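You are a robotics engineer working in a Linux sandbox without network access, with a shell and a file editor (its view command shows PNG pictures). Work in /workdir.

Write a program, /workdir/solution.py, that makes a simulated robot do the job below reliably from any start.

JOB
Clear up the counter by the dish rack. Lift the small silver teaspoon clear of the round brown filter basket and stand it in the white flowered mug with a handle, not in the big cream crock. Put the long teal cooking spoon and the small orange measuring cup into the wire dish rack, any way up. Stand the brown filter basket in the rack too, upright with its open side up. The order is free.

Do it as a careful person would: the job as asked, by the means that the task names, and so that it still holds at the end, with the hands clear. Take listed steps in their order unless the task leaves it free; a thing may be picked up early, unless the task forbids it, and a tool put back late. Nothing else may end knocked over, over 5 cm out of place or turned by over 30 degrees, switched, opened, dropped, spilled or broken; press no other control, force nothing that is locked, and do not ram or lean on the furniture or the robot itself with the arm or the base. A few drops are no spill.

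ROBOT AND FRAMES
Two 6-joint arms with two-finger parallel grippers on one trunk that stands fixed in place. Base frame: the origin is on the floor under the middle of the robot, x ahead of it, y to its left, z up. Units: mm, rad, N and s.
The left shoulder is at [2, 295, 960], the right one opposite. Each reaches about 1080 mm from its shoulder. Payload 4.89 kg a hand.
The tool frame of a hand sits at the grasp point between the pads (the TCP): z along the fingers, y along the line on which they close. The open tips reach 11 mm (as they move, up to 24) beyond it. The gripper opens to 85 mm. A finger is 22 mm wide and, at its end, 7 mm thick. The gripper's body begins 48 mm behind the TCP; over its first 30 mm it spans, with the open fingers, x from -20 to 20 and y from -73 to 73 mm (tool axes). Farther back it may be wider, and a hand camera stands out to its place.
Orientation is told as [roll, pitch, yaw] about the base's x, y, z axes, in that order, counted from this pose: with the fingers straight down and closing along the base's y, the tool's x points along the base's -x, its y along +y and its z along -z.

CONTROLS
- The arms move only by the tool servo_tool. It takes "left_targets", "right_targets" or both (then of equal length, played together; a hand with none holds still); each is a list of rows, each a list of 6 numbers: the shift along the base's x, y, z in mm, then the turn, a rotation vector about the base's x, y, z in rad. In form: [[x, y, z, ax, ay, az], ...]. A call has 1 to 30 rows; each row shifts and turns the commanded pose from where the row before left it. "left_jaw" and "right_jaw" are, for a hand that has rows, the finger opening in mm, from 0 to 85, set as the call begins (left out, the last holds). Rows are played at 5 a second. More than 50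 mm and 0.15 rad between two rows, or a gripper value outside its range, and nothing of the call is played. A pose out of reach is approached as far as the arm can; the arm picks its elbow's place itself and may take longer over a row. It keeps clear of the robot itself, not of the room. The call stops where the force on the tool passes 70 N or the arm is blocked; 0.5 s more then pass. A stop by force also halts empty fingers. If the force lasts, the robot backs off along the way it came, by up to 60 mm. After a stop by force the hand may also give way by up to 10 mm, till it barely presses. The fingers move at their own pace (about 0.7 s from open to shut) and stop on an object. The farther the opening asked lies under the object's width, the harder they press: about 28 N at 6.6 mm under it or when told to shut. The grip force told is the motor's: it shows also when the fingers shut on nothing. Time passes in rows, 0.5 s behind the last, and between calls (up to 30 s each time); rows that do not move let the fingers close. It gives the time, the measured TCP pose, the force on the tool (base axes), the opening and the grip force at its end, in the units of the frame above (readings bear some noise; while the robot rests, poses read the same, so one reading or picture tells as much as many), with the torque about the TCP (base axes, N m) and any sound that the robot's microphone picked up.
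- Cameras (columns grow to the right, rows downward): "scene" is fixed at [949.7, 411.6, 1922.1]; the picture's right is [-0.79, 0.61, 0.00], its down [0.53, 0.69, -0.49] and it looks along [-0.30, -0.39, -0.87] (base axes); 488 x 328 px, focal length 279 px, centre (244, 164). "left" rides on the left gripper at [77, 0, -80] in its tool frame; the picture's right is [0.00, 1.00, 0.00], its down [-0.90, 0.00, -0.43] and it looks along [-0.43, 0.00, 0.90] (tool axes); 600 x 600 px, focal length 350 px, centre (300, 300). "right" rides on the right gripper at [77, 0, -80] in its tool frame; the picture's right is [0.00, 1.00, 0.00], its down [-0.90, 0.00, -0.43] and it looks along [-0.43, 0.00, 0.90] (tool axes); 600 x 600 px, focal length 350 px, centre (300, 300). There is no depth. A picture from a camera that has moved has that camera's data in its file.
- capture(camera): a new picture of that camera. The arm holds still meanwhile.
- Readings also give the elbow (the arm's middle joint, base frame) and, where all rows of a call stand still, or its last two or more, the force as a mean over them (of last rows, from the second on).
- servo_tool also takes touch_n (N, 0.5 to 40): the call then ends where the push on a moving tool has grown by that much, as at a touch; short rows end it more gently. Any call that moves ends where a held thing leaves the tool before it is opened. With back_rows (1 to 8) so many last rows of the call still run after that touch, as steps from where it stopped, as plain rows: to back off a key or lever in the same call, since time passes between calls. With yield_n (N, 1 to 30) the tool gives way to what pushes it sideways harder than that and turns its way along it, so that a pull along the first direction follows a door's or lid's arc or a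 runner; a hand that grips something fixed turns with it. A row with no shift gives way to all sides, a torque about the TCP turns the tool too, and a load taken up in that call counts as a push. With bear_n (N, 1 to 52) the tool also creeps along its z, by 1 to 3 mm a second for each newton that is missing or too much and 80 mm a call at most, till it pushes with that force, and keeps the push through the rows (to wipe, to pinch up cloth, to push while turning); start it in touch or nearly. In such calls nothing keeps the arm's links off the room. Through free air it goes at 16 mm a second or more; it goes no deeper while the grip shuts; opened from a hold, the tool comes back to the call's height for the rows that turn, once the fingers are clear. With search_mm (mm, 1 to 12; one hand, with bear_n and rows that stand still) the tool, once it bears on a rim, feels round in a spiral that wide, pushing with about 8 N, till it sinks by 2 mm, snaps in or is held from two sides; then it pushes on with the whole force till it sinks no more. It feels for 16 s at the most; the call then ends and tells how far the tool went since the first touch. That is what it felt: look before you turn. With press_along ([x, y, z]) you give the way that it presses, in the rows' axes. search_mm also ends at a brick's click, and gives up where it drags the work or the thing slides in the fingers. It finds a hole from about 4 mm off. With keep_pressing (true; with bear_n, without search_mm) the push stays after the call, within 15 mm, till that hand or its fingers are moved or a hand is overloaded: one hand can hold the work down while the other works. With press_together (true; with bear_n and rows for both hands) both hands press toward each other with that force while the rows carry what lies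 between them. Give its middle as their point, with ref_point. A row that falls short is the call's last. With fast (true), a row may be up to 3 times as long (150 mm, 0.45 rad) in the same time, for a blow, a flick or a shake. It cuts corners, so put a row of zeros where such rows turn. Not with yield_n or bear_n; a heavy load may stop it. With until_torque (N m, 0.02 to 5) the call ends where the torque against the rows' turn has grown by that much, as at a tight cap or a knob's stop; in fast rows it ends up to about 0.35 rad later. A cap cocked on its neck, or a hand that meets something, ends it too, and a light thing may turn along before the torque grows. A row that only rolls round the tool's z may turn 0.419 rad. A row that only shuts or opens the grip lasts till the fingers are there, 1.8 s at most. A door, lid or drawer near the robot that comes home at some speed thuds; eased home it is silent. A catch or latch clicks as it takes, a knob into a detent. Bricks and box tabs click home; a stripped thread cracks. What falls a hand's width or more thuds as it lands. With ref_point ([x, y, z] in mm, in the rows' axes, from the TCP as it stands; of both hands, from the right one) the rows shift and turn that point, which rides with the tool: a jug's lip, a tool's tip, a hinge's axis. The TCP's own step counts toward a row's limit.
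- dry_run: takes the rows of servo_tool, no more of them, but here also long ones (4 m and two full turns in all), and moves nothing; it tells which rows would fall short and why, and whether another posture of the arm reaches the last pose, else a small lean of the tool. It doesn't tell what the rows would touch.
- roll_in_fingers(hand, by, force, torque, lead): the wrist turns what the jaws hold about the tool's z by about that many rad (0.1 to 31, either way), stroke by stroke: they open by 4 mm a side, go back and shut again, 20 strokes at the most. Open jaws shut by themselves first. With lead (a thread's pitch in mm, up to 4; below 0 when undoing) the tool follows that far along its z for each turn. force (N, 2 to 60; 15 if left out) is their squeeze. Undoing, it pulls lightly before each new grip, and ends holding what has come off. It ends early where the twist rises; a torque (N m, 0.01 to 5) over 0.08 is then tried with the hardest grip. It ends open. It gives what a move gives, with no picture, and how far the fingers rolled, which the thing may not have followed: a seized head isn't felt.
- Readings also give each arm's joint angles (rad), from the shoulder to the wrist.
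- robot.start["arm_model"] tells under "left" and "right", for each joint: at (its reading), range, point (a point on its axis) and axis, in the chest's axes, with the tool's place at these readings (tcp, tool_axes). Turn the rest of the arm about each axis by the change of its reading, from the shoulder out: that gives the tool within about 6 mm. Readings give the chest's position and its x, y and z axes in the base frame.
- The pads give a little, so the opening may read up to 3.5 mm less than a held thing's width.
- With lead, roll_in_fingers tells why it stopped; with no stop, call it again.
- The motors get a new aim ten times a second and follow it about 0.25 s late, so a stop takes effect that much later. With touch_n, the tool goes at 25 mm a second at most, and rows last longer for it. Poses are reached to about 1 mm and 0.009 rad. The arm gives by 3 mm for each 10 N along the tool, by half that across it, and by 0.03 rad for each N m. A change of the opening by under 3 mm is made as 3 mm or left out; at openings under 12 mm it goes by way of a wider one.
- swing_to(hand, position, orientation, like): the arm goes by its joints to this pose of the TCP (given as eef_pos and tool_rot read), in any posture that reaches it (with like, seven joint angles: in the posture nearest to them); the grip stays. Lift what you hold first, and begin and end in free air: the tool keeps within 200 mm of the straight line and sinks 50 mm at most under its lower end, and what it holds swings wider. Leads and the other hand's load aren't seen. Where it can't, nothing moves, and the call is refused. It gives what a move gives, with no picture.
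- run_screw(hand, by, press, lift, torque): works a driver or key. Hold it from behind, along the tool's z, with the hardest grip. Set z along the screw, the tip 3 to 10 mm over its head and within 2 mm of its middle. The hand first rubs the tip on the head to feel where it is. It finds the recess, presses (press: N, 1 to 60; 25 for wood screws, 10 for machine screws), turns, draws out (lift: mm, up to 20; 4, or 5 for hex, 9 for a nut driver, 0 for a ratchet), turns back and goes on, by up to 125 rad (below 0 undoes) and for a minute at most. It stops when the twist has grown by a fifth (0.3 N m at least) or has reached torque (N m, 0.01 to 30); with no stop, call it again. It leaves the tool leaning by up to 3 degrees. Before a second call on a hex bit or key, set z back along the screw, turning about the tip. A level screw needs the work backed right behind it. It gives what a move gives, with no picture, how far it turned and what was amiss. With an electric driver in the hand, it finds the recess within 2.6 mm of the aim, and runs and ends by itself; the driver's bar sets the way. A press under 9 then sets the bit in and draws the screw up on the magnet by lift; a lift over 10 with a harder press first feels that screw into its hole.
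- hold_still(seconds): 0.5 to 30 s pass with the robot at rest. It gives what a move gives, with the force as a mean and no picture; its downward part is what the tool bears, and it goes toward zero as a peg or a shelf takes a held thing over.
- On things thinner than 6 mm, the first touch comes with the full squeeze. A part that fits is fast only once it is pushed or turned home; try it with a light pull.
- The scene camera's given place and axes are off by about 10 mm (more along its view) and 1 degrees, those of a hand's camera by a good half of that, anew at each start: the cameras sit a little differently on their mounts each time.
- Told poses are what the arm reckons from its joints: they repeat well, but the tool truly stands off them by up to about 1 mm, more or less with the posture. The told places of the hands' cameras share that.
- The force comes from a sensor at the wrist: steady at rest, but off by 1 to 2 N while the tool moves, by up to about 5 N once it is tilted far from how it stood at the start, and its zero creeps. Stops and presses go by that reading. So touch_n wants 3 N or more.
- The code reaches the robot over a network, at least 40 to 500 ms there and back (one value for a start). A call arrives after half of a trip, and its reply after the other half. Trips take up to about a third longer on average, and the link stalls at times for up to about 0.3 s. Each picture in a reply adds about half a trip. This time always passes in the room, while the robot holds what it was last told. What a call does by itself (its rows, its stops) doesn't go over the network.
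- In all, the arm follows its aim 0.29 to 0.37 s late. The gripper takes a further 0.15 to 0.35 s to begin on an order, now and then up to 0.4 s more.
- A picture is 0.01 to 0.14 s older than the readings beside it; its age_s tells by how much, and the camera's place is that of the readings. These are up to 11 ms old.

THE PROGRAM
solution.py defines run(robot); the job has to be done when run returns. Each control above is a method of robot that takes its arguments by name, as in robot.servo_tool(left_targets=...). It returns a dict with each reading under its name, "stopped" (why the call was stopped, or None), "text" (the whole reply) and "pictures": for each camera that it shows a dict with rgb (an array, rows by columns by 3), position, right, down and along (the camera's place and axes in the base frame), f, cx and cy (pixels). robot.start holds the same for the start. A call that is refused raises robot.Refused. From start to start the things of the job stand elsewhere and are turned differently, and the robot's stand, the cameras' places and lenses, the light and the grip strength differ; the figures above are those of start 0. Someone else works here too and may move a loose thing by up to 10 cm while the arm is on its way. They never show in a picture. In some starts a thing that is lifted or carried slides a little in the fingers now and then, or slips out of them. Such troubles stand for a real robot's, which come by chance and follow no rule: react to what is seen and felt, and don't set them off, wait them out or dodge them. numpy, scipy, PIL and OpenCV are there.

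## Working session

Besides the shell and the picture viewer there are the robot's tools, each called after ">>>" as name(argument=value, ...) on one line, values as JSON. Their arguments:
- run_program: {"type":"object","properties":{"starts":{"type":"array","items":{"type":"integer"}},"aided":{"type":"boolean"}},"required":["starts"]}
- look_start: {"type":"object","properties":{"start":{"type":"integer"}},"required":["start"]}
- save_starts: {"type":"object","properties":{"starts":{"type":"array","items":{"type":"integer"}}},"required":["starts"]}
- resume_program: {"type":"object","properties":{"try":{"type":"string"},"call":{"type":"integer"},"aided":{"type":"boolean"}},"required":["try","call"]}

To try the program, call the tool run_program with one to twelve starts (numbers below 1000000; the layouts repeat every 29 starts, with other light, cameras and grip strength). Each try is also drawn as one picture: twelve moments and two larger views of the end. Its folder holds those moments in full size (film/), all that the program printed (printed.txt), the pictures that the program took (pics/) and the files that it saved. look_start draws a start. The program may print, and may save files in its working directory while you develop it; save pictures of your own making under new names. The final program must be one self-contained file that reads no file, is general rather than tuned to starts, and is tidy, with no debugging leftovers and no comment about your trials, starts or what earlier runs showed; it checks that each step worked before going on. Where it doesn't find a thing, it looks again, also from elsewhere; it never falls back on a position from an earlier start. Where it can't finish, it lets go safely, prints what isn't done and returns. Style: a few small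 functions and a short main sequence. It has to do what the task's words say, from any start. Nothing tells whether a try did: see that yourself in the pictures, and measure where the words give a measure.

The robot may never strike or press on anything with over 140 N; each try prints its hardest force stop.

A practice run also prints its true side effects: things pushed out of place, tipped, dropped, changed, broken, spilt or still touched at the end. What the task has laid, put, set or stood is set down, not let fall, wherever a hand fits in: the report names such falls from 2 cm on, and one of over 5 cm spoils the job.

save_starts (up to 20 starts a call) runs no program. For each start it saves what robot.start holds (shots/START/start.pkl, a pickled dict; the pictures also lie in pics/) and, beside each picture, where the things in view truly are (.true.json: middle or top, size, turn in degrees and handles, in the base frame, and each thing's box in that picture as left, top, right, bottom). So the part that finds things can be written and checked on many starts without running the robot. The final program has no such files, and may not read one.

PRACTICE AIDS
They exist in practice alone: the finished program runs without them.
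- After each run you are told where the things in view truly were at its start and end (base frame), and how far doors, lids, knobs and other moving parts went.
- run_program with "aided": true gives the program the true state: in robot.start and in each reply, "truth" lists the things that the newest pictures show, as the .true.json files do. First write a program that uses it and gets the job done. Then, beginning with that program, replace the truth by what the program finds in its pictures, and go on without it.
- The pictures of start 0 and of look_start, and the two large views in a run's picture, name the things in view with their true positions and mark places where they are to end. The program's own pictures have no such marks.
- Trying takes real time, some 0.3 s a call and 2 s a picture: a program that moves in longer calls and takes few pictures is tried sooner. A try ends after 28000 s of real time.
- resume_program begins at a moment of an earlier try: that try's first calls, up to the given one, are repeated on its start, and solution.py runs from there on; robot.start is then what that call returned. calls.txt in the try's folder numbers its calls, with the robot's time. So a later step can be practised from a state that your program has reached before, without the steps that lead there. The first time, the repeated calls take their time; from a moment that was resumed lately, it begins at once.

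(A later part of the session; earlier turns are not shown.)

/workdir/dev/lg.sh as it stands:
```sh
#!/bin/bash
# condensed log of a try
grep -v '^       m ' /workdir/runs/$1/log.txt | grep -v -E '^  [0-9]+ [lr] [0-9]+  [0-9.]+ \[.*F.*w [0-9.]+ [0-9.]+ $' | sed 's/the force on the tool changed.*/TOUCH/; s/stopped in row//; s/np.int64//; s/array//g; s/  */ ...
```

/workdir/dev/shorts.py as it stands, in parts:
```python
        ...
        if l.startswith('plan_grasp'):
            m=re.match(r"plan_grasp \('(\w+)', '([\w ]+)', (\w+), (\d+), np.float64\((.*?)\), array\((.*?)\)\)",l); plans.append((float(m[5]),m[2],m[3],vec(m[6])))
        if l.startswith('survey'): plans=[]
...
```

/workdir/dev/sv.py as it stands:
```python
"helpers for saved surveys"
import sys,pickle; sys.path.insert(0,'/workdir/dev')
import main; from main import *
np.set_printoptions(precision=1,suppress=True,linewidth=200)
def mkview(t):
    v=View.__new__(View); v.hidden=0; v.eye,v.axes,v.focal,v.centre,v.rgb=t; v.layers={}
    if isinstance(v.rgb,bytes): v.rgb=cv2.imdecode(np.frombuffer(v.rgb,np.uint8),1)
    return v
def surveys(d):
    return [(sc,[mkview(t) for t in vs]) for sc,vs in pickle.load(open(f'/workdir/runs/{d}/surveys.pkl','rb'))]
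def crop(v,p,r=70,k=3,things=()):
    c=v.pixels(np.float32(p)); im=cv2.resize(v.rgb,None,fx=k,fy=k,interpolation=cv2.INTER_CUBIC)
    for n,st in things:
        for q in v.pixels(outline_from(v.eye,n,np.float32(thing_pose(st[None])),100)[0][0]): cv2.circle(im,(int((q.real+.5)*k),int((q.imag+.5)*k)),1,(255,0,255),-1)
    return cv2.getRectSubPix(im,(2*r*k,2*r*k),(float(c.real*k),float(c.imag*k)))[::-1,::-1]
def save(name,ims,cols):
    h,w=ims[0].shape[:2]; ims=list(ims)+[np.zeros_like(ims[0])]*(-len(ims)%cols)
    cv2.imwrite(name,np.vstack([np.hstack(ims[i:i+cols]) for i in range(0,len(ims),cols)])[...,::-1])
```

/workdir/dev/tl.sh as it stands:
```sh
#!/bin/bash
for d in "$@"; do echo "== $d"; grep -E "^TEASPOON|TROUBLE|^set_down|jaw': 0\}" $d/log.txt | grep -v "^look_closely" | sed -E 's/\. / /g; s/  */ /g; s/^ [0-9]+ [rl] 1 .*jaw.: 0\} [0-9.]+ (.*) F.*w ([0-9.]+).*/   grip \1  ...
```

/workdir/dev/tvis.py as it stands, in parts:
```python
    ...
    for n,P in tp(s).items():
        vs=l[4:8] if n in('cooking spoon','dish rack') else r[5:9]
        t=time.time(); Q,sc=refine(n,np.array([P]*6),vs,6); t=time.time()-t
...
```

>>> run_program(starts=[300,301,302,303,304,305,306,307], aided=true)

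```text
start 300: the program ran to its end; ended at 446 s after 158 calls; force stops 0; side effects: none; picture: runs/046_start300/film.png
truly, at the start (base frame, mm): teaspoon middle [860.0, -141.0, 969.0], turned 180.0 degrees; mug middle [766.0, -444.0, 948.0], turned 22.0 degrees; cooking spoon middle [695.0, 97.0, 911.0], turned -177.0 degrees; dish rack top [905.0, 135.0, 911.0], turned 180.0 degrees; coffee filter basket middle [860.0, -140.0, 933.0], turned 180.0 degrees; quarter cup measure middle [664.0, -284.0, 918.0], turned 153.0 degrees
truly, at the end (base frame, mm): teaspoon middle [860.0, -141.0, 969.0], turned 180.0 degrees; mug middle [766.0, -444.0, 948.0], turned 22.0 degrees; cooking spoon middle [892.0, 207.0, 919.0], turned -86.0 degrees; dish rack top [905.0, 135.0, 911.0], turned 180.0 degrees; coffee filter basket middle [860.0, -140.0, 933.0], turned 180.0 degrees; quarter cup measure middle [912.0, 126.0, 930.0], turned 169.0 degrees
truly, parts that move: glass cupboard left door turns from 0 (shut) to 95 (open) degrees: 0 at the start, 0 to 0 on the way, 0 at the end; towel drawer slides from 0 (shut) to 402 (open) mm: -0 at the start, -0 to -0 on the way, -0 at the end
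cooking spoon: injected drop
done

start 301: the program ran to its end; ended at 464 s after 158 calls; force stops 0; side effects: none; picture: runs/046_start301/film.png
truly, at the start (base frame, mm): teaspoon middle [910.0, -142.0, 969.0], turned 180.0 degrees; mug middle [768.0, -423.0, 948.0], turned -156.0 degrees; cooking spoon middle [745.0, 97.0, 911.0], turned -177.0 degrees; dish rack top [955.0, 135.0, 911.0], turned 180.0 degrees; coffee filter basket middle [910.0, -140.0, 933.0], turned 180.0 degrees; quarter cup measure middle [847.0, -260.0, 918.0], turned 110.0 degrees
truly, at the end (base frame, mm): teaspoon middle [910.0, -142.0, 969.0], turned 180.0 degrees; mug middle [768.0, -423.0, 948.0], turned -156.0 degrees; cooking spoon middle [938.0, 200.0, 919.0], turned -83.0 degrees; dish rack top [955.0, 135.0, 911.0], turned 180.0 degrees; coffee filter basket middle [910.0, -140.0, 933.0], turned 180.0 degrees; quarter cup measure middle [956.0, 121.0, 930.0], turned 163.0 degrees
truly, parts that move: glass cupboard left door turns from 0 (shut) to 95 (open) degrees: 0 at the start, 0 to 0 on the way, 0 at the end
cooking spoon: injected drop
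done

start 302: the program ran to its end; ended at 1224 s after 371 calls; force stops 0; side effects: cooking spoon was dropped, not set down; cooking spoon was let fall 8 cm into its place; picture: runs/046_start302/film.png
truly, at the start (base frame, mm): teaspoon middle [860.0, -142.0, 969.0], turned 180.0 degrees; mug middle [784.0, -358.0, 948.0], turned -109.0 degrees; cooking spoon middle [695.0, 97.0, 911.0], turned -177.0 degrees; dish rack top [905.0, 135.0, 911.0], turned 180.0 degrees; coffee filter basket middle [860.0, -140.0, 933.0], turned 180.0 degrees; quarter cup measure middle [751.0, -223.0, 918.0], turned -44.0 degrees
truly, at the end (base frame, mm): teaspoon middle [860.0, -142.0, 969.0], turned -180.0 degrees; mug middle [784.0, -358.0, 948.0], turned -109.0 degrees; cooking spoon middle [665.0, -64.0, 907.0], turned -114.0 degrees; dish rack top [905.0, 135.0, 911.0], turned 180.0 degrees; coffee filter basket middle [860.0, -141.0, 933.0], turned -180.0 degrees; quarter cup measure middle [914.0, 123.0, 930.0], turned -18.0 degrees
truly, parts that move: glass cupboard left door turns from 0 (shut) to 95 (open) degrees: 0 at the start, 0 to 0 on the way, 0 at the end
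measuring cup: it is no longer where it was
cooking spoon: it slipped out of the fingers
cooking spoon: injected drop
cooking spoon: the fingers did not get hold of it
cooking spoon: it slipped out of the fingers
cooking spoon: the fingers did not get hold of it
cooking spoon: the fingers did not get hold of it
cooking spoon: the fingers did not get hold of it
cooking spoon: the fingers did not get hold of it
cooking spoon: the fingers did not get hold of it
cooking spoon: the fingers did not get hold of it
cooking spoon: the fingers did not get hold of it
not done: cooking spoon

start 303: the program ran to its end; ended at 539 s after 186 calls; force stops 0; side effects: none; picture: runs/046_start303/film.png
truly, at the start (base frame, mm): teaspoon middle [860.0, -192.0, 969.0], turned 180.0 degrees; mug middle [811.0, -469.0, 948.0], turned 109.0 degrees; cooking spoon middle [695.0, 47.0, 911.0], turned -177.0 degrees; dish rack top [905.0, 85.0, 911.0], turned 180.0 degrees; coffee filter basket middle [860.0, -190.0, 933.0], turned 180.0 degrees; quarter cup measure middle [708.0, -218.0, 918.0], turned 1.0 degrees
truly, at the end (base frame, mm): teaspoon middle [860.0, -192.0, 969.0], turned 180.0 degrees; mug middle [811.0, -469.0, 948.0], turned 109.0 degrees; cooking spoon middle [892.0, 152.0, 919.0], turned -83.0 degrees; dish rack top [905.0, 85.0, 911.0], turned 180.0 degrees; coffee filter basket middle [860.0, -190.0, 933.0], turned 180.0 degrees; quarter cup measure middle [915.0, 75.0, 930.0], turned 46.0 degrees
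truly, parts that move: glass cupboard left door turns from 0 (shut) to 95 (open) degrees: 0 at the start, 0 to 0 on the way, 0 at the end
cooking spoon: injected drop
done

start 304: the program ran to its end; ended at 523 s after 182 calls; force stops 0; side effects: none; picture: runs/046_start304/film.png
truly, at the start (base frame, mm): teaspoon middle [860.0, -92.0, 969.0], turned 180.0 degrees; mug middle [724.0, -396.0, 948.0], turned -172.0 degrees; cooking spoon middle [695.0, 147.0, 911.0], turned -177.0 degrees; dish rack top [905.0, 185.0, 911.0], turned 180.0 degrees; coffee filter basket middle [860.0, -90.0, 933.0], turned 180.0 degrees; quarter cup measure middle [714.0, -154.0, 918.0], turned 5.0 degrees
truly, at the end (base frame, mm): teaspoon middle [860.0, -92.0, 969.0], turned 180.0 degrees; mug middle [724.0, -396.0, 948.0], turned -172.0 degrees; cooking spoon middle [892.0, 250.0, 919.0], turned -83.0 degrees; dish rack top [905.0, 185.0, 911.0], turned 180.0 degrees; coffee filter basket middle [860.0, -90.0, 933.0], turned 180.0 degrees; quarter cup measure middle [909.0, 174.0, 930.0], turned 59.0 degrees; peppercorns jar middle [665.0, -570.0, 943.0], turned -150.0 degrees
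truly, parts that move: glass cupboard left door turns from 0 (shut) to 95 (open) degrees: 0 at the start, 0 to 0 on the way, 0 at the end
cooking spoon: it slipped out of the fingers
cooking spoon: injected drop
done

start 305: the program ran to its end; ended at 439 s after 158 calls; force stops 0; side effects: none; picture: runs/046_start305/film.png
truly, at the start (base frame, mm): teaspoon middle [860.0, -91.0, 969.0], turned 180.0 degrees; mug middle [812.0, -269.0, 948.0], turned 40.0 degrees; cooking spoon middle [695.0, 147.0, 911.0], turned -177.0 degrees; dish rack top [905.0, 185.0, 911.0], turned 180.0 degrees; coffee filter basket middle [860.0, -90.0, 933.0], turned 180.0 degrees; quarter cup measure middle [658.0, -73.0, 918.0], turned -103.0 degrees
truly, at the end (base frame, mm): teaspoon middle [860.0, -91.0, 969.0], turned 180.0 degrees; mug middle [812.0, -269.0, 948.0], turned 40.0 degrees; cooking spoon middle [894.0, 254.0, 919.0], turned -83.0 degrees; dish rack top [905.0, 185.0, 911.0], turned -180.0 degrees; coffee filter basket middle [860.0, -90.0, 933.0], turned 180.0 degrees; quarter cup measure middle [907.0, 176.0, 930.0], turned -61.0 degrees; peppercorns jar middle [665.0, -570.0, 943.0], turned -150.0 degrees
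truly, parts that move: glass cupboard left door turns from 0 (shut) to 95 (open) degrees: 0 at the start, 0 to 0 on the way, 0 at the end; towel drawer slides from 0 (shut) to 402 (open) mm: -0 at the start, -0 to -0 on the way, -0 at the end
cooking spoon: injected drop
done

start 306: the program ran to its end; ended at 519 s after 181 calls; force stops 0; side effects: none; picture: runs/046_start306/film.png
truly, at the start (base frame, mm): teaspoon middle [810.0, -191.0, 969.0], turned 180.0 degrees; mug middle [645.0, -423.0, 948.0], turned -26.0 degrees; cooking spoon middle [645.0, 47.0, 911.0], turned -177.0 degrees; dish rack top [855.0, 85.0, 911.0], turned 180.0 degrees; coffee filter basket middle [810.0, -190.0, 933.0], turned 180.0 degrees; quarter cup measure middle [601.0, -222.0, 918.0], turned 85.0 degrees
truly, at the end (base frame, mm): teaspoon middle [810.0, -191.0, 969.0], turned 180.0 degrees; mug middle [645.0, -423.0, 948.0], turned -26.0 degrees; cooking spoon middle [843.0, 150.0, 919.0], turned 97.0 degrees; dish rack top [855.0, 85.0, 911.0], turned 180.0 degrees; coffee filter basket middle [810.0, -190.0, 933.0], turned 180.0 degrees; quarter cup measure middle [865.0, 73.0, 930.0], turned 137.0 degrees; glass cupboard left door middle [838.0, -376.0, 1459.0], turned to 0.0 degrees (shut 0.0, open 95.0)
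truly, parts that move: glass cupboard left door turns from 0 (shut) to 95 (open) degrees: 0 at the start, 0 to 0 on the way, 0 at the end
cooking spoon: injected drop
cooking spoon: it slipped out of the fingers
done

start 307: the program ran to its end; ended at 455 s after 158 calls; force stops 0; side effects: none; picture: runs/046_start307/film.png
truly, at the start (base frame, mm): teaspoon middle [860.0, -192.0, 969.0], turned 180.0 degrees; mug middle [697.0, -456.0, 948.0], turned 128.0 degrees; cooking spoon middle [695.0, 47.0, 911.0], turned -177.0 degrees; dish rack top [905.0, 85.0, 911.0], turned 180.0 degrees; coffee filter basket middle [860.0, -190.0, 933.0], turned 180.0 degrees; quarter cup measure middle [696.0, -187.0, 918.0], turned 170.0 degrees
truly, at the end (base frame, mm): teaspoon middle [860.0, -192.0, 969.0], turned 180.0 degrees; mug middle [697.0, -456.0, 948.0], turned 128.0 degrees; cooking spoon middle [892.0, 151.0, 919.0], turned -83.0 degrees; dish rack top [905.0, 85.0, 911.0], turned 180.0 degrees; coffee filter basket middle [860.0, -190.0, 933.0], turned 180.0 degrees; quarter cup measure middle [916.0, 71.0, 930.0], turned -122.0 degrees
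truly, parts that move: glass cupboard left door turns from 0 (shut) to 95 (open) degrees: 0 at the start, 0 to 0 on the way, 0 at the end
cooking spoon: injected drop
done
```

```bash
cd /workdir && cp dev/main.py solution.py && cp dev/main.py dev/main_v13.py && diff dev/main_v12.py dev/main.py | grep -c '^>' ; dev/lg.sh 046_start302 | awk '/^survey/{n++} n>=3' | sed 's/np.float64//' | grep -E "^ cooking spoon|plan_grasp|TROUBLE|INJ|left the|TOUCH|_jaw': 0|check_hold|look_closely" | sed -E "s/'cooking spoon', //; s/[()']//g; s/ t [0-9.]+$//; s/left hand: //" | cut -c1-140 | head -70
```

```text
14
 cooking spoon [694.5 97.9 909.8 92.8 91.8 180. ] 0.69 true [695.0, 97.0, 911.0] yaw -177.0 tilt 0
plan_grasp left, False, 21, 34.0, [691.6, 83.1, 920.6, -0.7, -19.2, -86.9]
look_closely [0.9, 0.1, 0.3],  true [695.0, 97.0, 911.0] yaw -177.0 tilt 0
 93 l 23 {touch_n: 4} 293.3 [689.6 83.3 931.7 -0.8 -18.9 -87.1] F [-0.6, 0.0, -0.1] w 21.8 0.1 20 TOUCH
 95 l 1 {left_jaw: 0} 295.9 [689.4 83.3 930.5 -0.8 -19.1 -87.1] F [0.4, 0.0, 2.0] w 11.9 20.5 
 97 l 8 303.1 [688.2 -96.9 969.7 1.1 -19. -87.1] F [-0.2, -0.1, -1.0] w 0.0 17.2 7 the held thing left the tool; the comman
set_down TROUBLE it slipped out of the fingers
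 cooking spoon [690.7 -42.4 925.4 100.6 78.4 180. ] 0.72 true [692.0, -44.0, 925.0] yaw -170.0 tilt 12
plan_grasp left, False, 21, 187.0, [690.4, -49.6, 930.2, -41.5, -17.1, 91.9]
plan_grasp right, False, 21, 187.0, [690.4, -49.7, 930.2, -41.3, -17. , 92. ]
plan_grasp left, False, 76, 68.0, [ 704.2, -114.6, 915.3, 0.1, 0. , -79.4]
look_closely [0.5, 0.1, 0. ],  true [692.0, -44.0, 925.0] yaw -170.0 tilt 12
 120 l 1 {left_jaw: 0} 383.8 [ 704.2 -114.9 918.3 -0.1 -0. -79.4] F [-0.4, 0.7, 5.0] w 62.9 21.0 
 124 l 30 {touch_n: 4} 397.3 [ 699.1 -163.8 920.4 -11.5 -0.8 -87.1] F [-0.2, 0.1, 1.0] w 62.9 20.4 22 TOUCH
 cooking spoon [695.2 -90.4 918.4 93.5 82.4 180. ] 0.74 true [696.0, -92.0, 917.0] yaw -177.0 tilt 8
plan_grasp left, True, 21, 78.0, [ 696.1, -105.3, 927.5, 0.8, 0. , -86.5]
look_closely [1. , 0.1, 0. ],  true [696.0, -92.0, 917.0] yaw -177.0 tilt 8
 149 l 1 {left_jaw: 0} 480.8 [ 696.4 -105.5 927.7 0.9 0.3 -86.2] F [0.5, -0.5, -0.2] w 11.6 19.9 
 154 l 1 {left_jaw: 0} 493.7 [ 781.6 12.9 1179.7 -8.5 -17.6 -45.9] F [-1.1, 0.3, -1.1] w 0.0 16.6 
INJECTED [ 781.6 12.9 1179.7 -8.5 -17.6 -45.9]
 cooking spoon [676.9 -65. 908.1 163.4 90.8 180. ] 0.75 true [680.0, -67.0, 907.0] yaw -106.0 tilt 10
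plan_grasp left, True, 21, 111.0, [691. , -69.2, 919.3, -0.4, -1.3, -16.6]
look_closely [-0.7, -2.4, 0. ],  true [680.0, -67.0, 907.0] yaw -106.0 tilt 10
 174 l 23 {touch_n: 4} 567.7 [690. -71.5 933.8 -0.1 -1.2 -16.9] F [0.2, -0.3, 1.1] w 20.7 0.1 19 TOUCH
 176 l 1 {left_jaw: 0} 574.8 [689.7 -71.6 935.6 -0.1 -1.3 -16.9] F [-0.3, -0.3, 6.9] w 0.0 11.2 
pick_up TROUBLE the fingers did not get hold of it
 cooking spoon [677.1 -69.1 907.9 164.5 89.2 180. ] 0.72 true [679.0, -71.0, 907.0] yaw -106.0 tilt 10
plan_grasp left, True, 21, 72.0, [691.5, -73. , 918.7, -0.2, -0.8, -15.5]
look_closely [-0.3, -1. , 0. ],  true [679.0, -71.0, 907.0] yaw -106.0 tilt 10
 198 l 23 {touch_n: 4} 651.3 [690.5 -74.1 931.3 -0.4 -0.7 -15.7] F [0.6, -1.5, -0.1] w 20.7 0.0 19 TOUCH
 200 l 1 {left_jaw: 0} 653.9 [690.9 -73.9 929.3 -0.4 -0.7 -15.7] F [0.6, -0.3, 0.1] w 11.6 20.7 
 201 l 18 656.7 [ 690.5 -73.4 1054.9 -3.6 -5.6 -15.2] F [0.3, 0.0, -0.6] w 0.0 14.8 11 the held thing left the tool; the comma
pick_up TROUBLE it slipped out of the fingers
 cooking spoon [662.6 -61.6 907.9 155.4 90.6 180. ] 0.77 true [665.0, -64.0, 907.0] yaw -114.0 tilt 10
plan_grasp left, True, 21, 188.0, [675.7, -67.7, 919.1, -0.5, -2.6, -24.6]
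plan_grasp right, True, 21, 333.0, [676.5, -67.9, 919.1, 0.7, 1.5, -24.6]
plan_grasp left, True, 76, 272.0, [729.3, -92.8, 913.5, -0.1, -16.8, -25.5]
plan_grasp right, True, 76, 356.0, [730.8, -92.8, 913.7, 0. , 0.1, -24.6]
look_closely [-0.8, -1.8, -0. ],  true [665.0, -64.0, 907.0] yaw -114.0 tilt 10
 222 l 23 {touch_n: 4} 731.4 [675.9 -68.9 939.8 -0.5 -2.7 -24.5] F [0.4, 0.0, 0.6] w 20.7 0.0 16 TOUCH
pick_up TROUBLE the fingers did not get hold of it
 cooking spoon [662.6 -61.5 908. 155.5 90.5 180. ] 0.77 true [665.0, -64.0, 907.0] yaw -114.0 tilt 10
plan_grasp left, True, 21, 196.0, [676. , -67.8, 919.2, 0.4, -1.6, -24.5]
plan_grasp right, True, 21, 338.0, [677.3, -67.9, 919.1, 0.7, 5.4, -24.6]
plan_grasp left, True, 76, 293.0, [729.5, -92.6, 913.5, 0.1, -15.6, -25.3]
plan_grasp right, True, 76, 376.0, [730.9, -92.6, 913.7, -0. , 0.7, -24.5]
look_closely [-0.8, -1.8, -0. ],  true [665.0, -64.0, 907.0] yaw -114.0 tilt 10
 244 l 23 {touch_n: 4} 807.5 [674.5 -69.5 939.5 0.5 -1.7 -24.5] F [0.6, -0.1, 0.6] w 20.7 0.2 16 TOUCH
pick_up TROUBLE the fingers did not get hold of it
 cooking spoon [662.6 -61.6 908.2 155.5 90.5 180. ] 0.78 true [665.0, -64.0, 907.0] yaw -114.0 tilt 10
plan_grasp left, True, 21, 168.0, [675.6, -68. , 919.3, 0.5, -3.4, -24.5]
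plan_grasp right, True, 21, 286.0, [672.1, -67.9, 918.5, 0.2, -22.2, -26.1]
plan_grasp left, True, 76, 263.0, [729.3, -92.7, 913.6, -0.1, -17.5, -25.4]
plan_grasp right, True, 76, 347.0, [730.8, -92.7, 913.9, -0. , -0. , -24.5]
look_closely [-0.8, -1.8, -0.1],  true [665.0, -64.0, 907.0] yaw -114.0 tilt 10
 266 l 23 {touch_n: 4} 884.8 [673.4 -69. 939.3 0.7 -3.5 -24.6] F [0.6, -0.3, 0.6] w 20.7 0.0 16 TOUCH
pick_up TROUBLE the fingers did not get hold of it
 cooking spoon [662.9 -61.6 907.9 155.6 90.6 180. ] 0.77 true [665.0, -64.0, 907.0] yaw -114.0 tilt 10
plan_grasp left, True, 21, 187.0, [676.3, -67.6, 919. , -0.5, -1.1, -24.4]
plan_grasp right, True, 21, 332.0, [676.6, -67.9, 919. , 0.9, 0.6, -24.4]
plan_grasp left, True, 76, 288.0, [729.8, -92.5, 913.5, -0. , -15.6, -25.1]
plan_grasp right, True, 76, 371.0, [731.2, -92.5, 913.6, 0. , 0. , -24.4]
look_closely [-0.8, -1.8, 0. ],  true [665.0, -64.0, 907.0] yaw -114.0 tilt 10
 288 l 23 {touch_n: 4} 961.1 [674.7 -68.5 939.9 -0.5 -1.1 -24.5] F [0.4, -0.5, 0.5] w 20.7 0.0 15 TOUCH
pick_up TROUBLE the fingers did not get hold of it
 cooking spoon [662.4 -61.7 908.2 155.7 90.6 180. ] 0.77 true [665.0, -64.0, 907.0] yaw -114.0 tilt 10
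plan_grasp left, True, 21, 185.0, [675.6, -67.7, 919.4, -1.1, -2.4, -24.3]
plan_grasp right, True, 21, 307.0, [671.7, -67.9, 918.5, -0.1, -23.4, -26.1]
plan_grasp left, True, 76, 291.0, [729.3, -92.6, 913.8, -0.1, -17. , -25.2]
plan_grasp right, True, 76, 375.0, [730.8, -92.6, 914. , 0.1, 0.1, -24.3]
```

View /workdir/runs/046_start302/film.png

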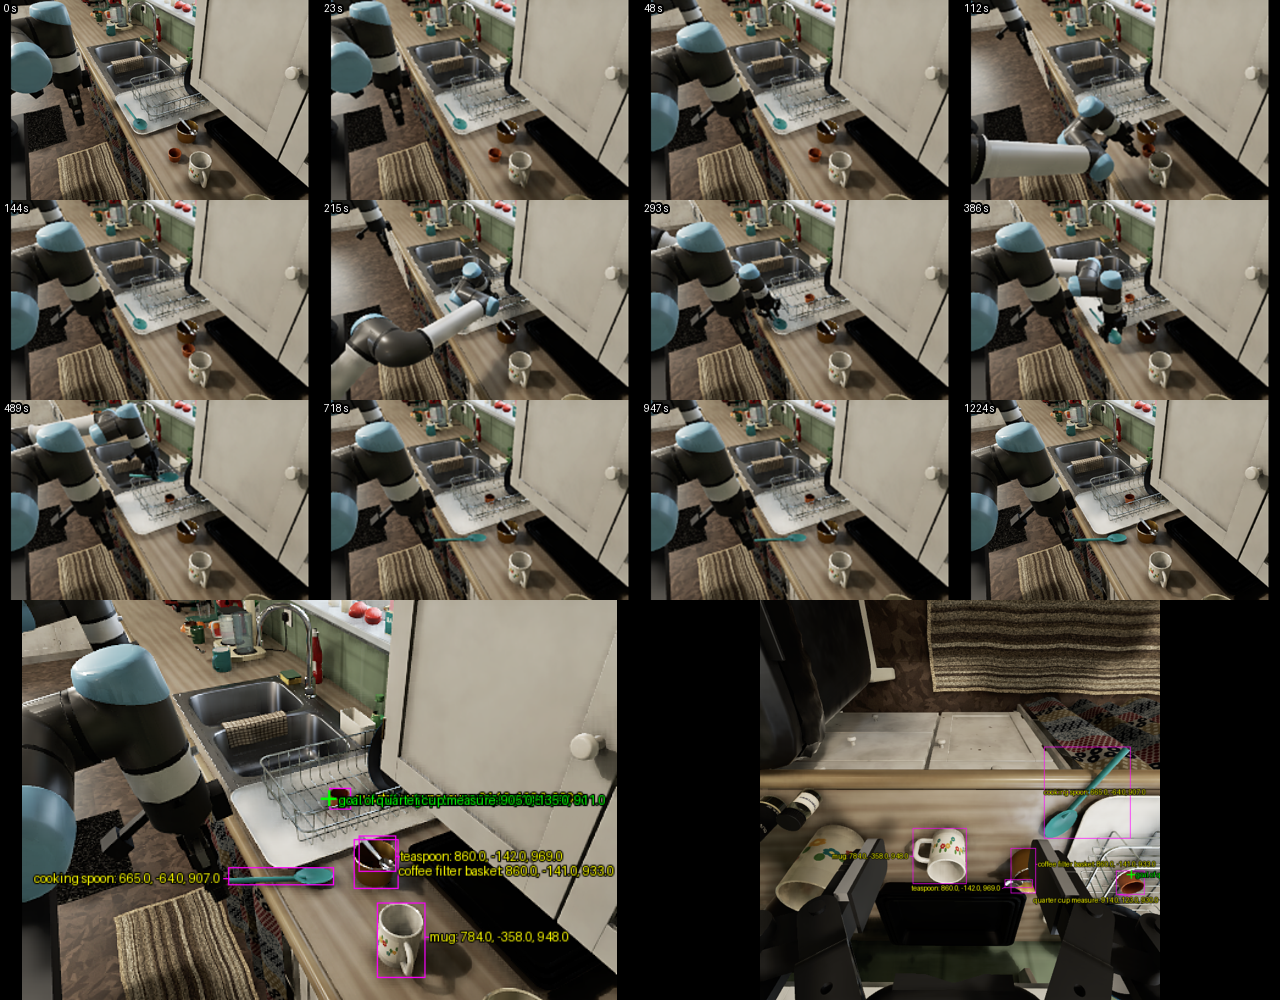

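```bash
cd /workdir && cmp solution.py dev/main.py && awk 'length>120' solution.py | wc -l && python -c "import ast;ast.parse(open('solution.py').read())" && diff dev/main_v12.py solution.py
```

```text
0
20c20
< TRIES = 8
---
> TRIES = 12
205c205
<     SPOON: [Grip([0, 0, -15], 0, 11, 21, (8, 17))],
---
>     SPOON: [Grip([0, 0, -15], 0, 11, 21, (8, 17)), Grip([0, 0, -75], 0, 5, 76, (54, 68))],
478c478
<     if name == SPOON and x < -205 and abs(y) < 170:
---
>     if name == SPOON and x < -205 and abs(y) < 195:
481c481
<         yield Goal([*rack + [-245, -220], COUNTER + 36, heading, tilt, spin], [3, 3, 0, 3, 0, 0], height=0)
---
>         yield Goal([*rack + [-250, -220], COUNTER + 36, heading, tilt, spin], [3, 3, 0, 3, 0, 0], height=0)
506c506,507
<     """How unsure the hold is: a lean keeps the pads high on a rod; a flat handle rolls unless met squarely."""
---
>     """How unsure the hold is: a lean keeps the pads high on a rod; a flat part rolls unless met squarely."""
>     askew = 0.15 * (90 - np.abs(choices[:, 0] % 180 - 90)) ** 2
510,513c511,515
<         flush = (pose @ shift(move.grip.place))[2, 3] < COUNTER + 9 and move.grip is not raised
<         return 0.15 * (90 - np.abs(choices[:, 0] % 180 - 90)) ** 2 + 150 * flush
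<     lean = np.degrees(np.arccos(np.clip(-tools[:, 2, 2], -1, 1)))
<     return (lean + 0.7 * np.abs(np.abs(choices[:, 1]) - 90)) * (move.name == SPOON)
---
>         return askew + 150 * ((pose @ shift(move.grip.place))[2, 3] < COUNTER + 9 and move.grip is not raised)
>     if move.name == SPOON:
>         lean = np.degrees(np.arccos(np.clip(-tools[:, 2, 2], -1, 1)))
>         return lean + 0.7 * np.abs(np.abs(choices[:, 1]) - 90) + (askew + 50) * (move.grip is not GRIPS[SPOON][0])
>     return 0
817c819
<     hand.move(*lift[1:], step=15)
---
>     hand.move(*shift((hand.pose - route[0])[:3, 3] * [1, 1, 0]) @ lift[1:], step=15)
841a844,845
>     if not move.goal.height:  # it comes in low, so that it can't fall far
>         place = shift(-30 * UP) @ place
```

>>> run_program(starts=[285,286,287,288,289,290,291,292,293,294])

```text
start 285: the program ran to its end; ended at 660 s after 227 calls; force stops 0; side effects: none; picture: runs/047_start285/film.png
truly, at the start (base frame, mm): teaspoon middle [810.0, -141.0, 969.0], turned 180.0 degrees; mug middle [647.0, -387.0, 948.0], turned 140.0 degrees; cooking spoon middle [645.0, 97.0, 911.0], turned -177.0 degrees; dish rack top [855.0, 135.0, 911.0], turned 180.0 degrees; coffee filter basket middle [810.0, -140.0, 933.0], turned 180.0 degrees; quarter cup measure middle [675.0, -142.0, 918.0], turned -105.0 degrees; glass cupboard left door middle [838.0, -326.0, 1459.0], turned to 0.0 degrees (shut 0.0, open 95.0)
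truly, at the end (base frame, mm): teaspoon middle [675.0, -399.0, 965.0], turned 76.0 degrees; mug middle [647.0, -387.0, 948.0], turned 140.0 degrees; cooking spoon middle [841.0, 204.0, 919.0], turned -85.0 degrees; dish rack top [855.0, 135.0, 911.0], turned 180.0 degrees; coffee filter basket middle [778.0, 76.0, 945.0], turned 154.0 degrees; quarter cup measure middle [862.0, 124.0, 930.0], turned -83.0 degrees; glass cupboard left door middle [838.0, -326.0, 1459.0], turned to 0.0 degrees (shut 0.0, open 95.0); peppercorns jar middle [615.0, -620.0, 943.0], turned -150.0 degrees
truly, parts that move: glass cupboard left door turns from 0 (shut) to 95 (open) degrees: 0 at the start, 0 to 0 on the way, 0 at the end
measuring cup: it is no longer where it was
done

start 286: the program ran to its end; ended at 701 s after 207 calls; force stops 0; side effects: none; picture: runs/047_start286/film.png
truly, at the start (base frame, mm): teaspoon middle [860.0, -92.0, 969.0], turned 180.0 degrees; mug middle [683.0, -277.0, 948.0], turned 68.0 degrees; cooking spoon middle [695.0, 147.0, 911.0], turned -177.0 degrees; dish rack top [905.0, 185.0, 911.0], turned 180.0 degrees; coffee filter basket middle [860.0, -90.0, 933.0], turned 180.0 degrees; quarter cup measure middle [826.0, -265.0, 918.0], turned -95.0 degrees
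truly, at the end (base frame, mm): teaspoon middle [692.0, -299.0, 966.0], turned 66.0 degrees; mug middle [683.0, -277.0, 948.0], turned 68.0 degrees; cooking spoon middle [892.0, 252.0, 919.0], turned -83.0 degrees; dish rack top [905.0, 185.0, 911.0], turned 180.0 degrees; coffee filter basket middle [828.0, 130.0, 945.0], turned -165.0 degrees; quarter cup measure middle [905.0, 175.0, 930.0], turned -5.0 degrees; peppercorns jar middle [665.0, -570.0, 943.0], turned -150.0 degrees
truly, parts that move: glass cupboard left door turns from 0 (shut) to 95 (open) degrees: 0 at the start, 0 to 0 on the way, 0 at the end
done

start 287: the program ran to its end; ended at 845 s after 260 calls; force stops 0; side effects: none; picture: runs/047_start287/film.png
truly, at the start (base frame, mm): teaspoon middle [810.0, -141.0, 969.0], turned 180.0 degrees; mug middle [614.0, -406.0, 948.0], turned -77.0 degrees; cooking spoon middle [645.0, 97.0, 911.0], turned -177.0 degrees; dish rack top [855.0, 135.0, 911.0], turned 180.0 degrees; coffee filter basket middle [810.0, -140.0, 933.0], turned 180.0 degrees; quarter cup measure middle [676.0, -201.0, 918.0], turned -174.0 degrees
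truly, at the end (base frame, mm): teaspoon middle [628.0, -385.0, 967.0], turned 83.0 degrees; mug middle [614.0, -406.0, 948.0], turned -77.0 degrees; cooking spoon middle [841.0, 203.0, 919.0], turned -83.0 degrees; dish rack top [855.0, 135.0, 911.0], turned 180.0 degrees; coffee filter basket middle [776.0, 77.0, 945.0], turned 148.0 degrees; quarter cup measure middle [863.0, 128.0, 930.0], turned -167.0 degrees; glass cupboard left door middle [838.0, -326.0, 1459.0], turned to 0.0 degrees (shut 0.0, open 95.0); peppercorns jar middle [615.0, -620.0, 943.0], turned -150.0 degrees
truly, parts that move: glass cupboard left door turns from 0 (shut) to 95 (open) degrees: 0 at the start, 0 to 0 on the way, 0 at the end
cooking spoon: it slipped out of the fingers
done

start 288: the program ran to its end; ended at 1006 s after 328 calls; force stops 0; side effects: none; picture: runs/047_start288/film.png
truly, at the start (base frame, mm): teaspoon middle [810.0, -141.0, 969.0], turned 180.0 degrees; mug middle [803.0, -441.0, 948.0], turned -23.0 degrees; cooking spoon middle [645.0, 97.0, 911.0], turned -177.0 degrees; dish rack top [855.0, 135.0, 911.0], turned 180.0 degrees; coffee filter basket middle [810.0, -140.0, 933.0], turned 180.0 degrees; quarter cup measure middle [620.0, -180.0, 918.0], turned 116.0 degrees
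truly, at the end (base frame, mm): mug middle [803.0, -441.0, 948.0], turned -23.0 degrees; cooking spoon middle [841.0, 205.0, 919.0], turned -84.0 degrees; dish rack top [855.0, 135.0, 911.0], turned 180.0 degrees; coffee filter basket middle [775.0, 74.0, 945.0], turned 160.0 degrees; quarter cup measure middle [862.0, 124.0, 930.0], turned 135.0 degrees; glass cupboard left door middle [838.0, -326.0, 1459.0], turned to 0.0 degrees (shut 0.0, open 95.0); peppercorns jar middle [615.0, -620.0, 943.0], turned -150.0 degrees
truly, parts that move: glass cupboard left door turns from 0 (shut) to 95 (open) degrees: 0 at the start, 0 to 0 on the way, 0 at the end; glass cupboard right door turns from 0 (shut) to 95 (open) degrees: 0 at the start, 0 to 0 on the way, 0 at the end
measuring cup: it is no longer where it was
measuring cup: it slipped out of the fingers
cooking spoon: it slipped out of the fingers
cooking spoon: the fingers did not get hold of it
cooking spoon: the fingers did not get hold of it
done

start 289: the program ran to its end; ended at 1445 s after 427 calls; force stops 0; side effects: none; picture: runs/047_start289/film.png
truly, at the start (base frame, mm): teaspoon middle [810.0, -141.0, 969.0], turned 180.0 degrees; mug middle [633.0, -407.0, 948.0], turned -169.0 degrees; cooking spoon middle [645.0, 97.0, 911.0], turned -177.0 degrees; dish rack top [855.0, 135.0, 911.0], turned 180.0 degrees; coffee filter basket middle [810.0, -140.0, 933.0], turned 180.0 degrees; quarter cup measure middle [710.0, -293.0, 918.0], turned 119.0 degrees
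truly, at the end (base frame, mm): teaspoon middle [724.0, -402.0, 957.0], turned -175.0 degrees; mug middle [632.0, -407.0, 948.0], turned -168.0 degrees; cooking spoon middle [842.0, 201.0, 919.0], turned -83.0 degrees; dish rack top [855.0, 135.0, 911.0], turned 180.0 degrees; coffee filter basket middle [778.0, 76.0, 945.0], turned -110.0 degrees; quarter cup measure middle [864.0, 123.0, 930.0], turned -176.0 degrees; glass cupboard left door middle [838.0, -326.0, 1459.0], turned to 0.0 degrees (shut 0.0, open 95.0); peppercorns jar middle [615.0, -620.0, 943.0], turned -150.0 degrees
truly, parts that move: glass cupboard left door turns from 0 (shut) to 95 (open) degrees: 0 at the start, 0 to 0 on the way, 0 at the end
filter basket: it slipped out of the fingers
teaspoon: the teaspoon was not found
teaspoon: the teaspoon was not found
teaspoon: the teaspoon was not found
not done: teaspoon

start 290: the program ran to its end; ended at 775 s after 237 calls; force stops 0; side effects: none; picture: runs/047_start290/film.png
truly, at the start (base frame, mm): teaspoon middle [860.0, -141.0, 969.0], turned 180.0 degrees; mug middle [795.0, -367.0, 948.0], turned 134.0 degrees; cooking spoon middle [695.0, 97.0, 911.0], turned -177.0 degrees; dish rack top [905.0, 135.0, 911.0], turned 180.0 degrees; coffee filter basket middle [860.0, -140.0, 933.0], turned 180.0 degrees; quarter cup measure middle [659.0, -188.0, 918.0], turned 90.0 degrees
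truly, at the end (base frame, mm): teaspoon middle [822.0, -382.0, 965.0], turned -117.0 degrees; mug middle [795.0, -367.0, 948.0], turned 135.0 degrees; cooking spoon middle [892.0, 200.0, 919.0], turned -83.0 degrees; dish rack top [905.0, 135.0, 911.0], turned -180.0 degrees; coffee filter basket middle [828.0, 78.0, 945.0], turned 179.0 degrees; quarter cup measure middle [917.0, 128.0, 930.0], turned 148.0 degrees
truly, parts that move: glass cupboard left door turns from 0 (shut) to 95 (open) degrees: 0 at the start, 0 to 0 on the way, 0 at the end; towel drawer slides from 0 (shut) to 402 (open) mm: -0 at the start, -0 to -0 on the way, -0 at the end
teaspoon: it slipped out of the fingers
done

start 291: the program ran to its end; ended at 885 s after 253 calls; force stops 0; side effects: none; picture: runs/047_start291/film.png
truly, at the start (base frame, mm): teaspoon middle [810.0, -141.0, 969.0], turned 180.0 degrees; mug middle [726.0, -380.0, 948.0], turned 46.0 degrees; cooking spoon middle [645.0, 97.0, 911.0], turned -177.0 degrees; dish rack top [855.0, 135.0, 911.0], turned 180.0 degrees; coffee filter basket middle [810.0, -140.0, 933.0], turned 180.0 degrees; quarter cup measure middle [674.0, -138.0, 918.0], turned 81.0 degrees
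truly, at the end (base frame, mm): teaspoon middle [728.0, -391.0, 964.0], turned 98.0 degrees; mug middle [726.0, -380.0, 948.0], turned 46.0 degrees; cooking spoon middle [850.0, 204.0, 919.0], turned -83.0 degrees; dish rack top [855.0, 135.0, 911.0], turned -180.0 degrees; coffee filter basket middle [786.0, 82.0, 945.0], turned -173.0 degrees; quarter cup measure middle [870.0, 125.0, 930.0], turned 142.0 degrees; glass cupboard left door middle [838.0, -326.0, 1459.0], turned to 0.0 degrees (shut 0.0, open 95.0); peppercorns jar middle [615.0, -620.0, 943.0], turned -150.0 degrees
truly, parts that move: glass cupboard left door turns from 0 (shut) to 95 (open) degrees: 0 at the start, 0 to 0 on the way, 0 at the end
cooking spoon: it slipped out of the fingers
done

start 292: the program ran to its end; ended at 756 s after 232 calls; force stops 0; side effects: none; picture: runs/047_start292/film.png
truly, at the start (base frame, mm): teaspoon middle [860.0, -91.0, 969.0], turned 180.0 degrees; mug middle [745.0, -289.0, 948.0], turned 157.0 degrees; cooking spoon middle [695.0, 147.0, 911.0], turned -177.0 degrees; dish rack top [905.0, 185.0, 911.0], turned 180.0 degrees; coffee filter basket middle [860.0, -90.0, 933.0], turned 180.0 degrees; quarter cup measure middle [721.0, -119.0, 918.0], turned 39.0 degrees
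truly, at the end (base frame, mm): teaspoon middle [777.0, -292.0, 965.0], turned 118.0 degrees; mug middle [745.0, -289.0, 948.0], turned 157.0 degrees; cooking spoon middle [891.0, 251.0, 919.0], turned -83.0 degrees; dish rack top [905.0, 185.0, 911.0], turned -180.0 degrees; coffee filter basket middle [829.0, 126.0, 945.0], turned 173.0 degrees; quarter cup measure middle [908.0, 174.0, 930.0], turned 117.0 degrees; peppercorns jar middle [665.0, -570.0, 943.0], turned -150.0 degrees
truly, parts that move: glass cupboard left door turns from 0 (shut) to 95 (open) degrees: 0 at the start, 0 to 0 on the way, 0 at the end
cooking spoon: it slipped out of the fingers
done

start 293: the program ran to its end; ended at 669 s after 207 calls; force stops 0; side effects: none; picture: runs/047_start293/film.png
truly, at the start (base frame, mm): teaspoon middle [860.0, -142.0, 969.0], turned 180.0 degrees; mug middle [776.0, -325.0, 948.0], turned 50.0 degrees; cooking spoon middle [695.0, 97.0, 911.0], turned -177.0 degrees; dish rack top [905.0, 135.0, 911.0], turned 180.0 degrees; coffee filter basket middle [860.0, -140.0, 933.0], turned 180.0 degrees; quarter cup measure middle [675.0, -205.0, 918.0], turned -34.0 degrees
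truly, at the end (base frame, mm): teaspoon middle [780.0, -340.0, 965.0], turned 83.0 degrees; mug middle [776.0, -325.0, 948.0], turned 50.0 degrees; cooking spoon middle [910.0, 206.0, 919.0], turned -84.0 degrees; dish rack top [905.0, 135.0, 911.0], turned 180.0 degrees; coffee filter basket middle [828.0, 79.0, 945.0], turned 179.0 degrees; quarter cup measure middle [913.0, 123.0, 930.0], turned 4.0 degrees
truly, parts that move: glass cupboard left door turns from 0 (shut) to 95 (open) degrees: 0 at the start, 0 to 0 on the way, 0 at the end; towel drawer slides from 0 (shut) to 402 (open) mm: -0 at the start, -0 to -0 on the way, -0 at the end
done

start 294: the program ran to its end; ended at 728 s after 227 calls; force stops 0; side effects: none; picture: runs/047_start294/film.png
truly, at the start (base frame, mm): teaspoon middle [860.0, -192.0, 969.0], turned 180.0 degrees; mug middle [744.0, -435.0, 948.0], turned 160.0 degrees; cooking spoon middle [695.0, 47.0, 911.0], turned -177.0 degrees; dish rack top [905.0, 85.0, 911.0], turned 180.0 degrees; coffee filter basket middle [860.0, -190.0, 933.0], turned 180.0 degrees; quarter cup measure middle [656.0, -260.0, 918.0], turned 119.0 degrees
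truly, at the end (base frame, mm): teaspoon middle [776.0, -442.0, 964.0], turned 93.0 degrees; mug middle [744.0, -435.0, 948.0], turned 160.0 degrees; cooking spoon middle [892.0, 151.0, 919.0], turned -83.0 degrees; dish rack top [905.0, 85.0, 911.0], turned 180.0 degrees; coffee filter basket middle [825.0, 25.0, 945.0], turned 154.0 degrees; quarter cup measure middle [916.0, 74.0, 930.0], turned 145.0 degrees
truly, parts that move: glass cupboard left door turns from 0 (shut) to 95 (open) degrees: 0 at the start, 0 to 0 on the way, 0 at the end
measuring cup: it is no longer where it was
done
```

```bash
cd /workdir && cmp solution.py dev/main.py; cat dev/last.py; ls runs/047_start289/pics | grep png | tr '\n' ' '; awk '{printf "%s:%s%s ", $1,$2,($4=="capture"?"c":"")}' runs/047_start289/calls.txt | tr ' ' '\n' | sed -n 128,260p | tr '\n' ' '
```

```text
"last right/left survey pictures of runs, side by side"
import sys,glob,cv2,numpy as np
rows=[]
for d in sys.argv[1:]:
    r=sorted(glob.glob(d+'/pics/*_right.png'))[-2]; l=sorted(glob.glob(d+'/pics/*_left.png'))[-2]
    im=np.hstack([cv2.imread(f)[:345][::-1,::-1] for f in (l,r)]).copy()
    cv2.putText(im,d[-8:],(5,20),0,0.7,(0,255,255),2); rows.append(im)
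cv2.imwrite('/tmp/last.png',np.vstack(rows))
000_left.png 000_right.png 000_scene.png 002_left.png 005_left.png 008_left.png 010_left.png 013_left.png 015_left.png 019_right.png 022_right.png 025_right.png 027_right.png 030_right.png 032_right.png 036_left.png 039_left.png 041_left.png 045_right.png 048_right.png 050_right.png 058_right.png 075_left.png 077_left.png 079_left.png 083_right.png 086_right.png 088_right.png 094_left.png 110_left.png 112_left.png 114_left.png 118_right.png 120_right.png 122_right.png 128_left.png 136_right.png 139_right.png 149_left.png 151_left.png 154_left.png 157_right.png 159_right.png 161_right.png 167_right.png 175_left.png 177_left.png 187_left.png 189_left.png 191_left.png 194_right.png 197_right.png 199_right.png 203_right.png 205_right.png 207_right.png 211_left.png 213_left.png 215_left.png 218_right.png 220_right.png 222_right.png 225_right.png 227_right.png 230_right.png 236_right.png 244_left.png 247_left.png 249_left.png 252_right.png 254_right.png 256_right.png 260_right.png 262_right.png 264_right.png 267_left.png 269_left.png 271_left.png 275_right.png 277_right.png 279_right.png 282_right.png 284_right.png 286_right.png 292_right.png 305_left.png 307_left.png 309_left.png 312_right.png 314_right.png 316_right.png 320_right.png 322_right.png 324_right.png 327_left.png 329_left.png 331_left.png 334_right.png 336_right.png 338_right.png 342_right.png 344_right.png 346_right.png 349_left.png 351_left.png 353_left.png 357_right.png 359_right.png 361_right.png 364_right.png 366_right.png 368_right.png 372_left.png 374_left.png 376_left.png 379_right.png 381_right.png 383_right.png 386_right.png 388_right.png 390_right.png 394_left.png 396_left.png 398_left.png 401_right.png 403_right.png 405_right.png 408_right.png 410_right.png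 412_right.png 416_left.png 418_left.png 420_left.png 423_right.png 425_right.png 427_right.png 430_right.png 432_right.png 434_right.png 437_left.png 440_left.png 442_left.png 445_right.png 447_right.png 449_right.png 452_right.png 454_right.png 456_right.png 460_left.png 462_left.png 464_left.png 467_right.png 469_right.png 471_right.png 474_right.png 476_right.png 478_right.png 128:404.3c 129:406.7 130:407.1c 131:410.2 132:442.3 133:446.3 134:449.6 135:450.0c 136:456.0 137:457.2 138:459.0 139:463.3 140:471.1 141:475.3 142:475.7c 143:478.4 144:478.8c 145:487.2 146:492.1 147:498.9 148:500.6 149:503.4 150:507.2 151:510.0 152:512.9 153:513.3c 154:515.5 155:515.9c 156:518.2 157:518.6c 158:522.1 159:524.8 160:525.2c 161:527.9 162:528.2c 163:530.7 164:531.2c 165:534.2 166:563.4 167:563.8c 168:566.6 169:567.0c 170:569.8 171:570.3c 172:573.5 173:595.2 174:595.6c 175:598.1 176:598.5c 177:600.9 178:601.3c 179:604.6 180:607.0 181:607.4c 182:609.8 183:610.1c 184:612.7 185:613.1c 186:616.1 187:622.3 188:622.6c 189:625.2 190:625.6c 191:628.2 192:628.6c 193:631.6 194:663.2 195:666.9 196:670.9 197:671.3c 198:677.3 199:678.5 200:680.1 201:684.0 202:688.5 203:692.8 204:695.6 205:696.0c 206:698.3 207:698.6c 208:701.1 209:701.5c 210:705.0 211:707.6 212:708.1c 213:710.5 214:710.9c 215:713.4 216:713.7c 217:716.7 218:745.1 219:745.4c 220:748.2 221:748.5c 222:750.9 223:751.3c 224:754.4 225:776.7 226:777.0c 227:779.0 228:779.3c 229:781.7 230:782.1c 231:785.2 232:788.1 233:788.5c 234:791.3 235:791.6c 236:794.0 237:794.5c 238:797.4 239:803.5 240:803.9c 241:806.6 242:807.0c 243:809.6 244:810.0c 245:813.0 246:844.9 247:848.6 248:853.1 249:853.4c 250:859.4 251:860.6 252:862.4 253:866.0 254:871.8 255:878.2 256:883.9 257:885.8 258:889.0 259:893.5 260:896.4 
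```

View /workdir/runs/047_start289/film.png

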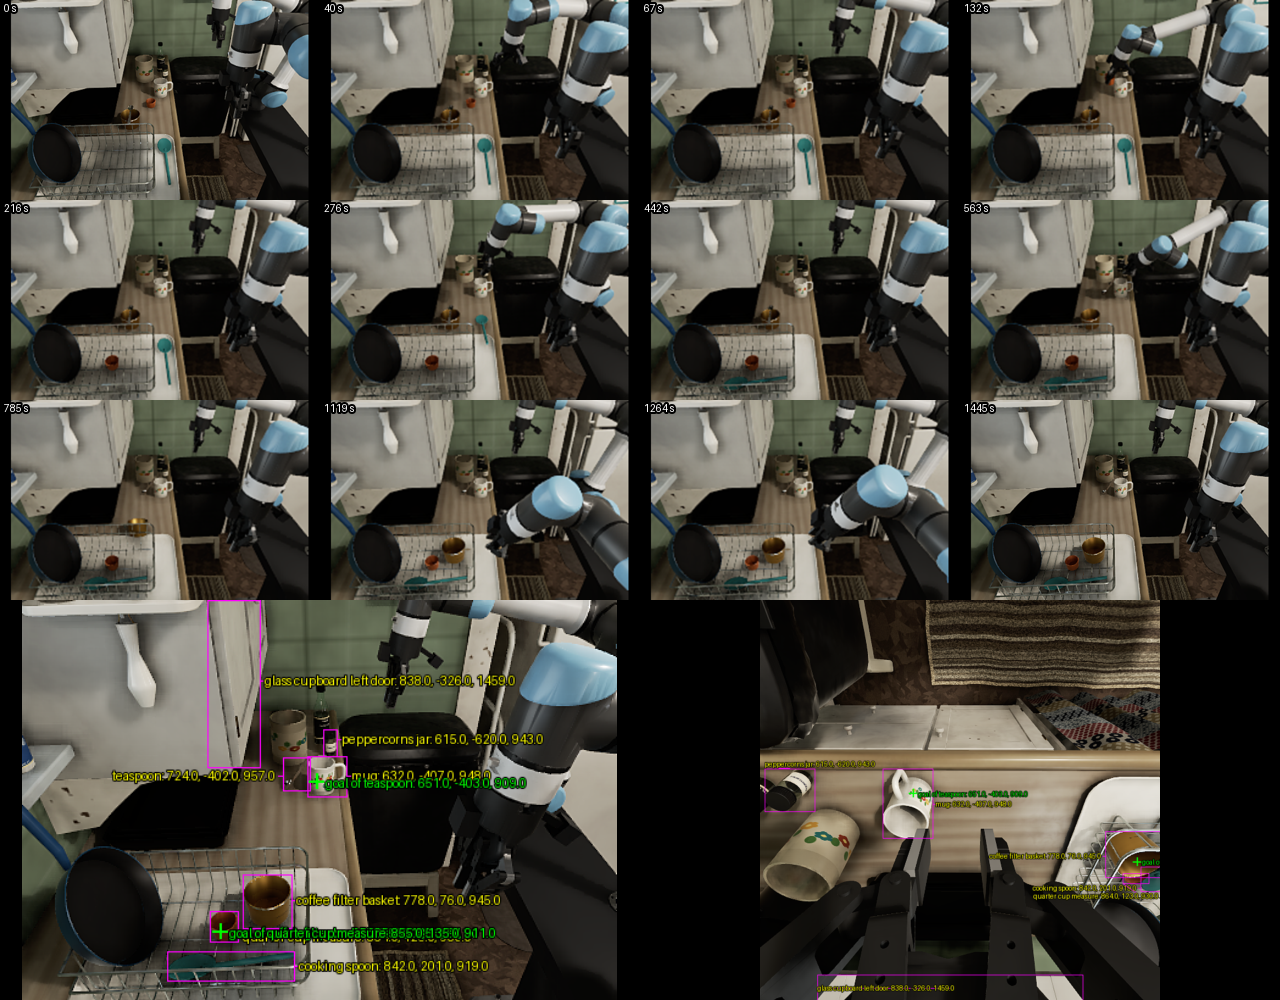

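```bash
cd /workdir && python - <<'E'
from PIL import Image
fs=["runs/047_start289/pics/%s.png"%n for n in ("167_right","175_left","177_left","203_right","205_right","207_right")]
im=Image.new("RGB",(1800,800))
for i,f in enumerate(fs): im.paste(Image.open(f).crop((0,0,600,400)).rotate(180),(600*(i%3),400*(i//3)))
im.save("/tmp/a.png")
E
sed -n 1,12p dev/ts.py
```

```text
"teaspoon dataset"
import sys,pickle,glob; sys.path.insert(0,'/workdir/dev')
from sv import *
def load(f):
    sc,v,t=pickle.load(open(f if f.endswith('pkl') else f'/workdir/runs/{f}.pkl','rb')); return sc,[mkview(x) for x in v],t
def seeds_near(T,n=6000):
    c=np.array(T['centre']); st=np.c_[c+rng.normal(0,2.5,(n,3)),rng.uniform(-180,180,n),90-T['tilt']+rng.normal(0,2,n),rng.uniform(0,360,n)]
    return st
```

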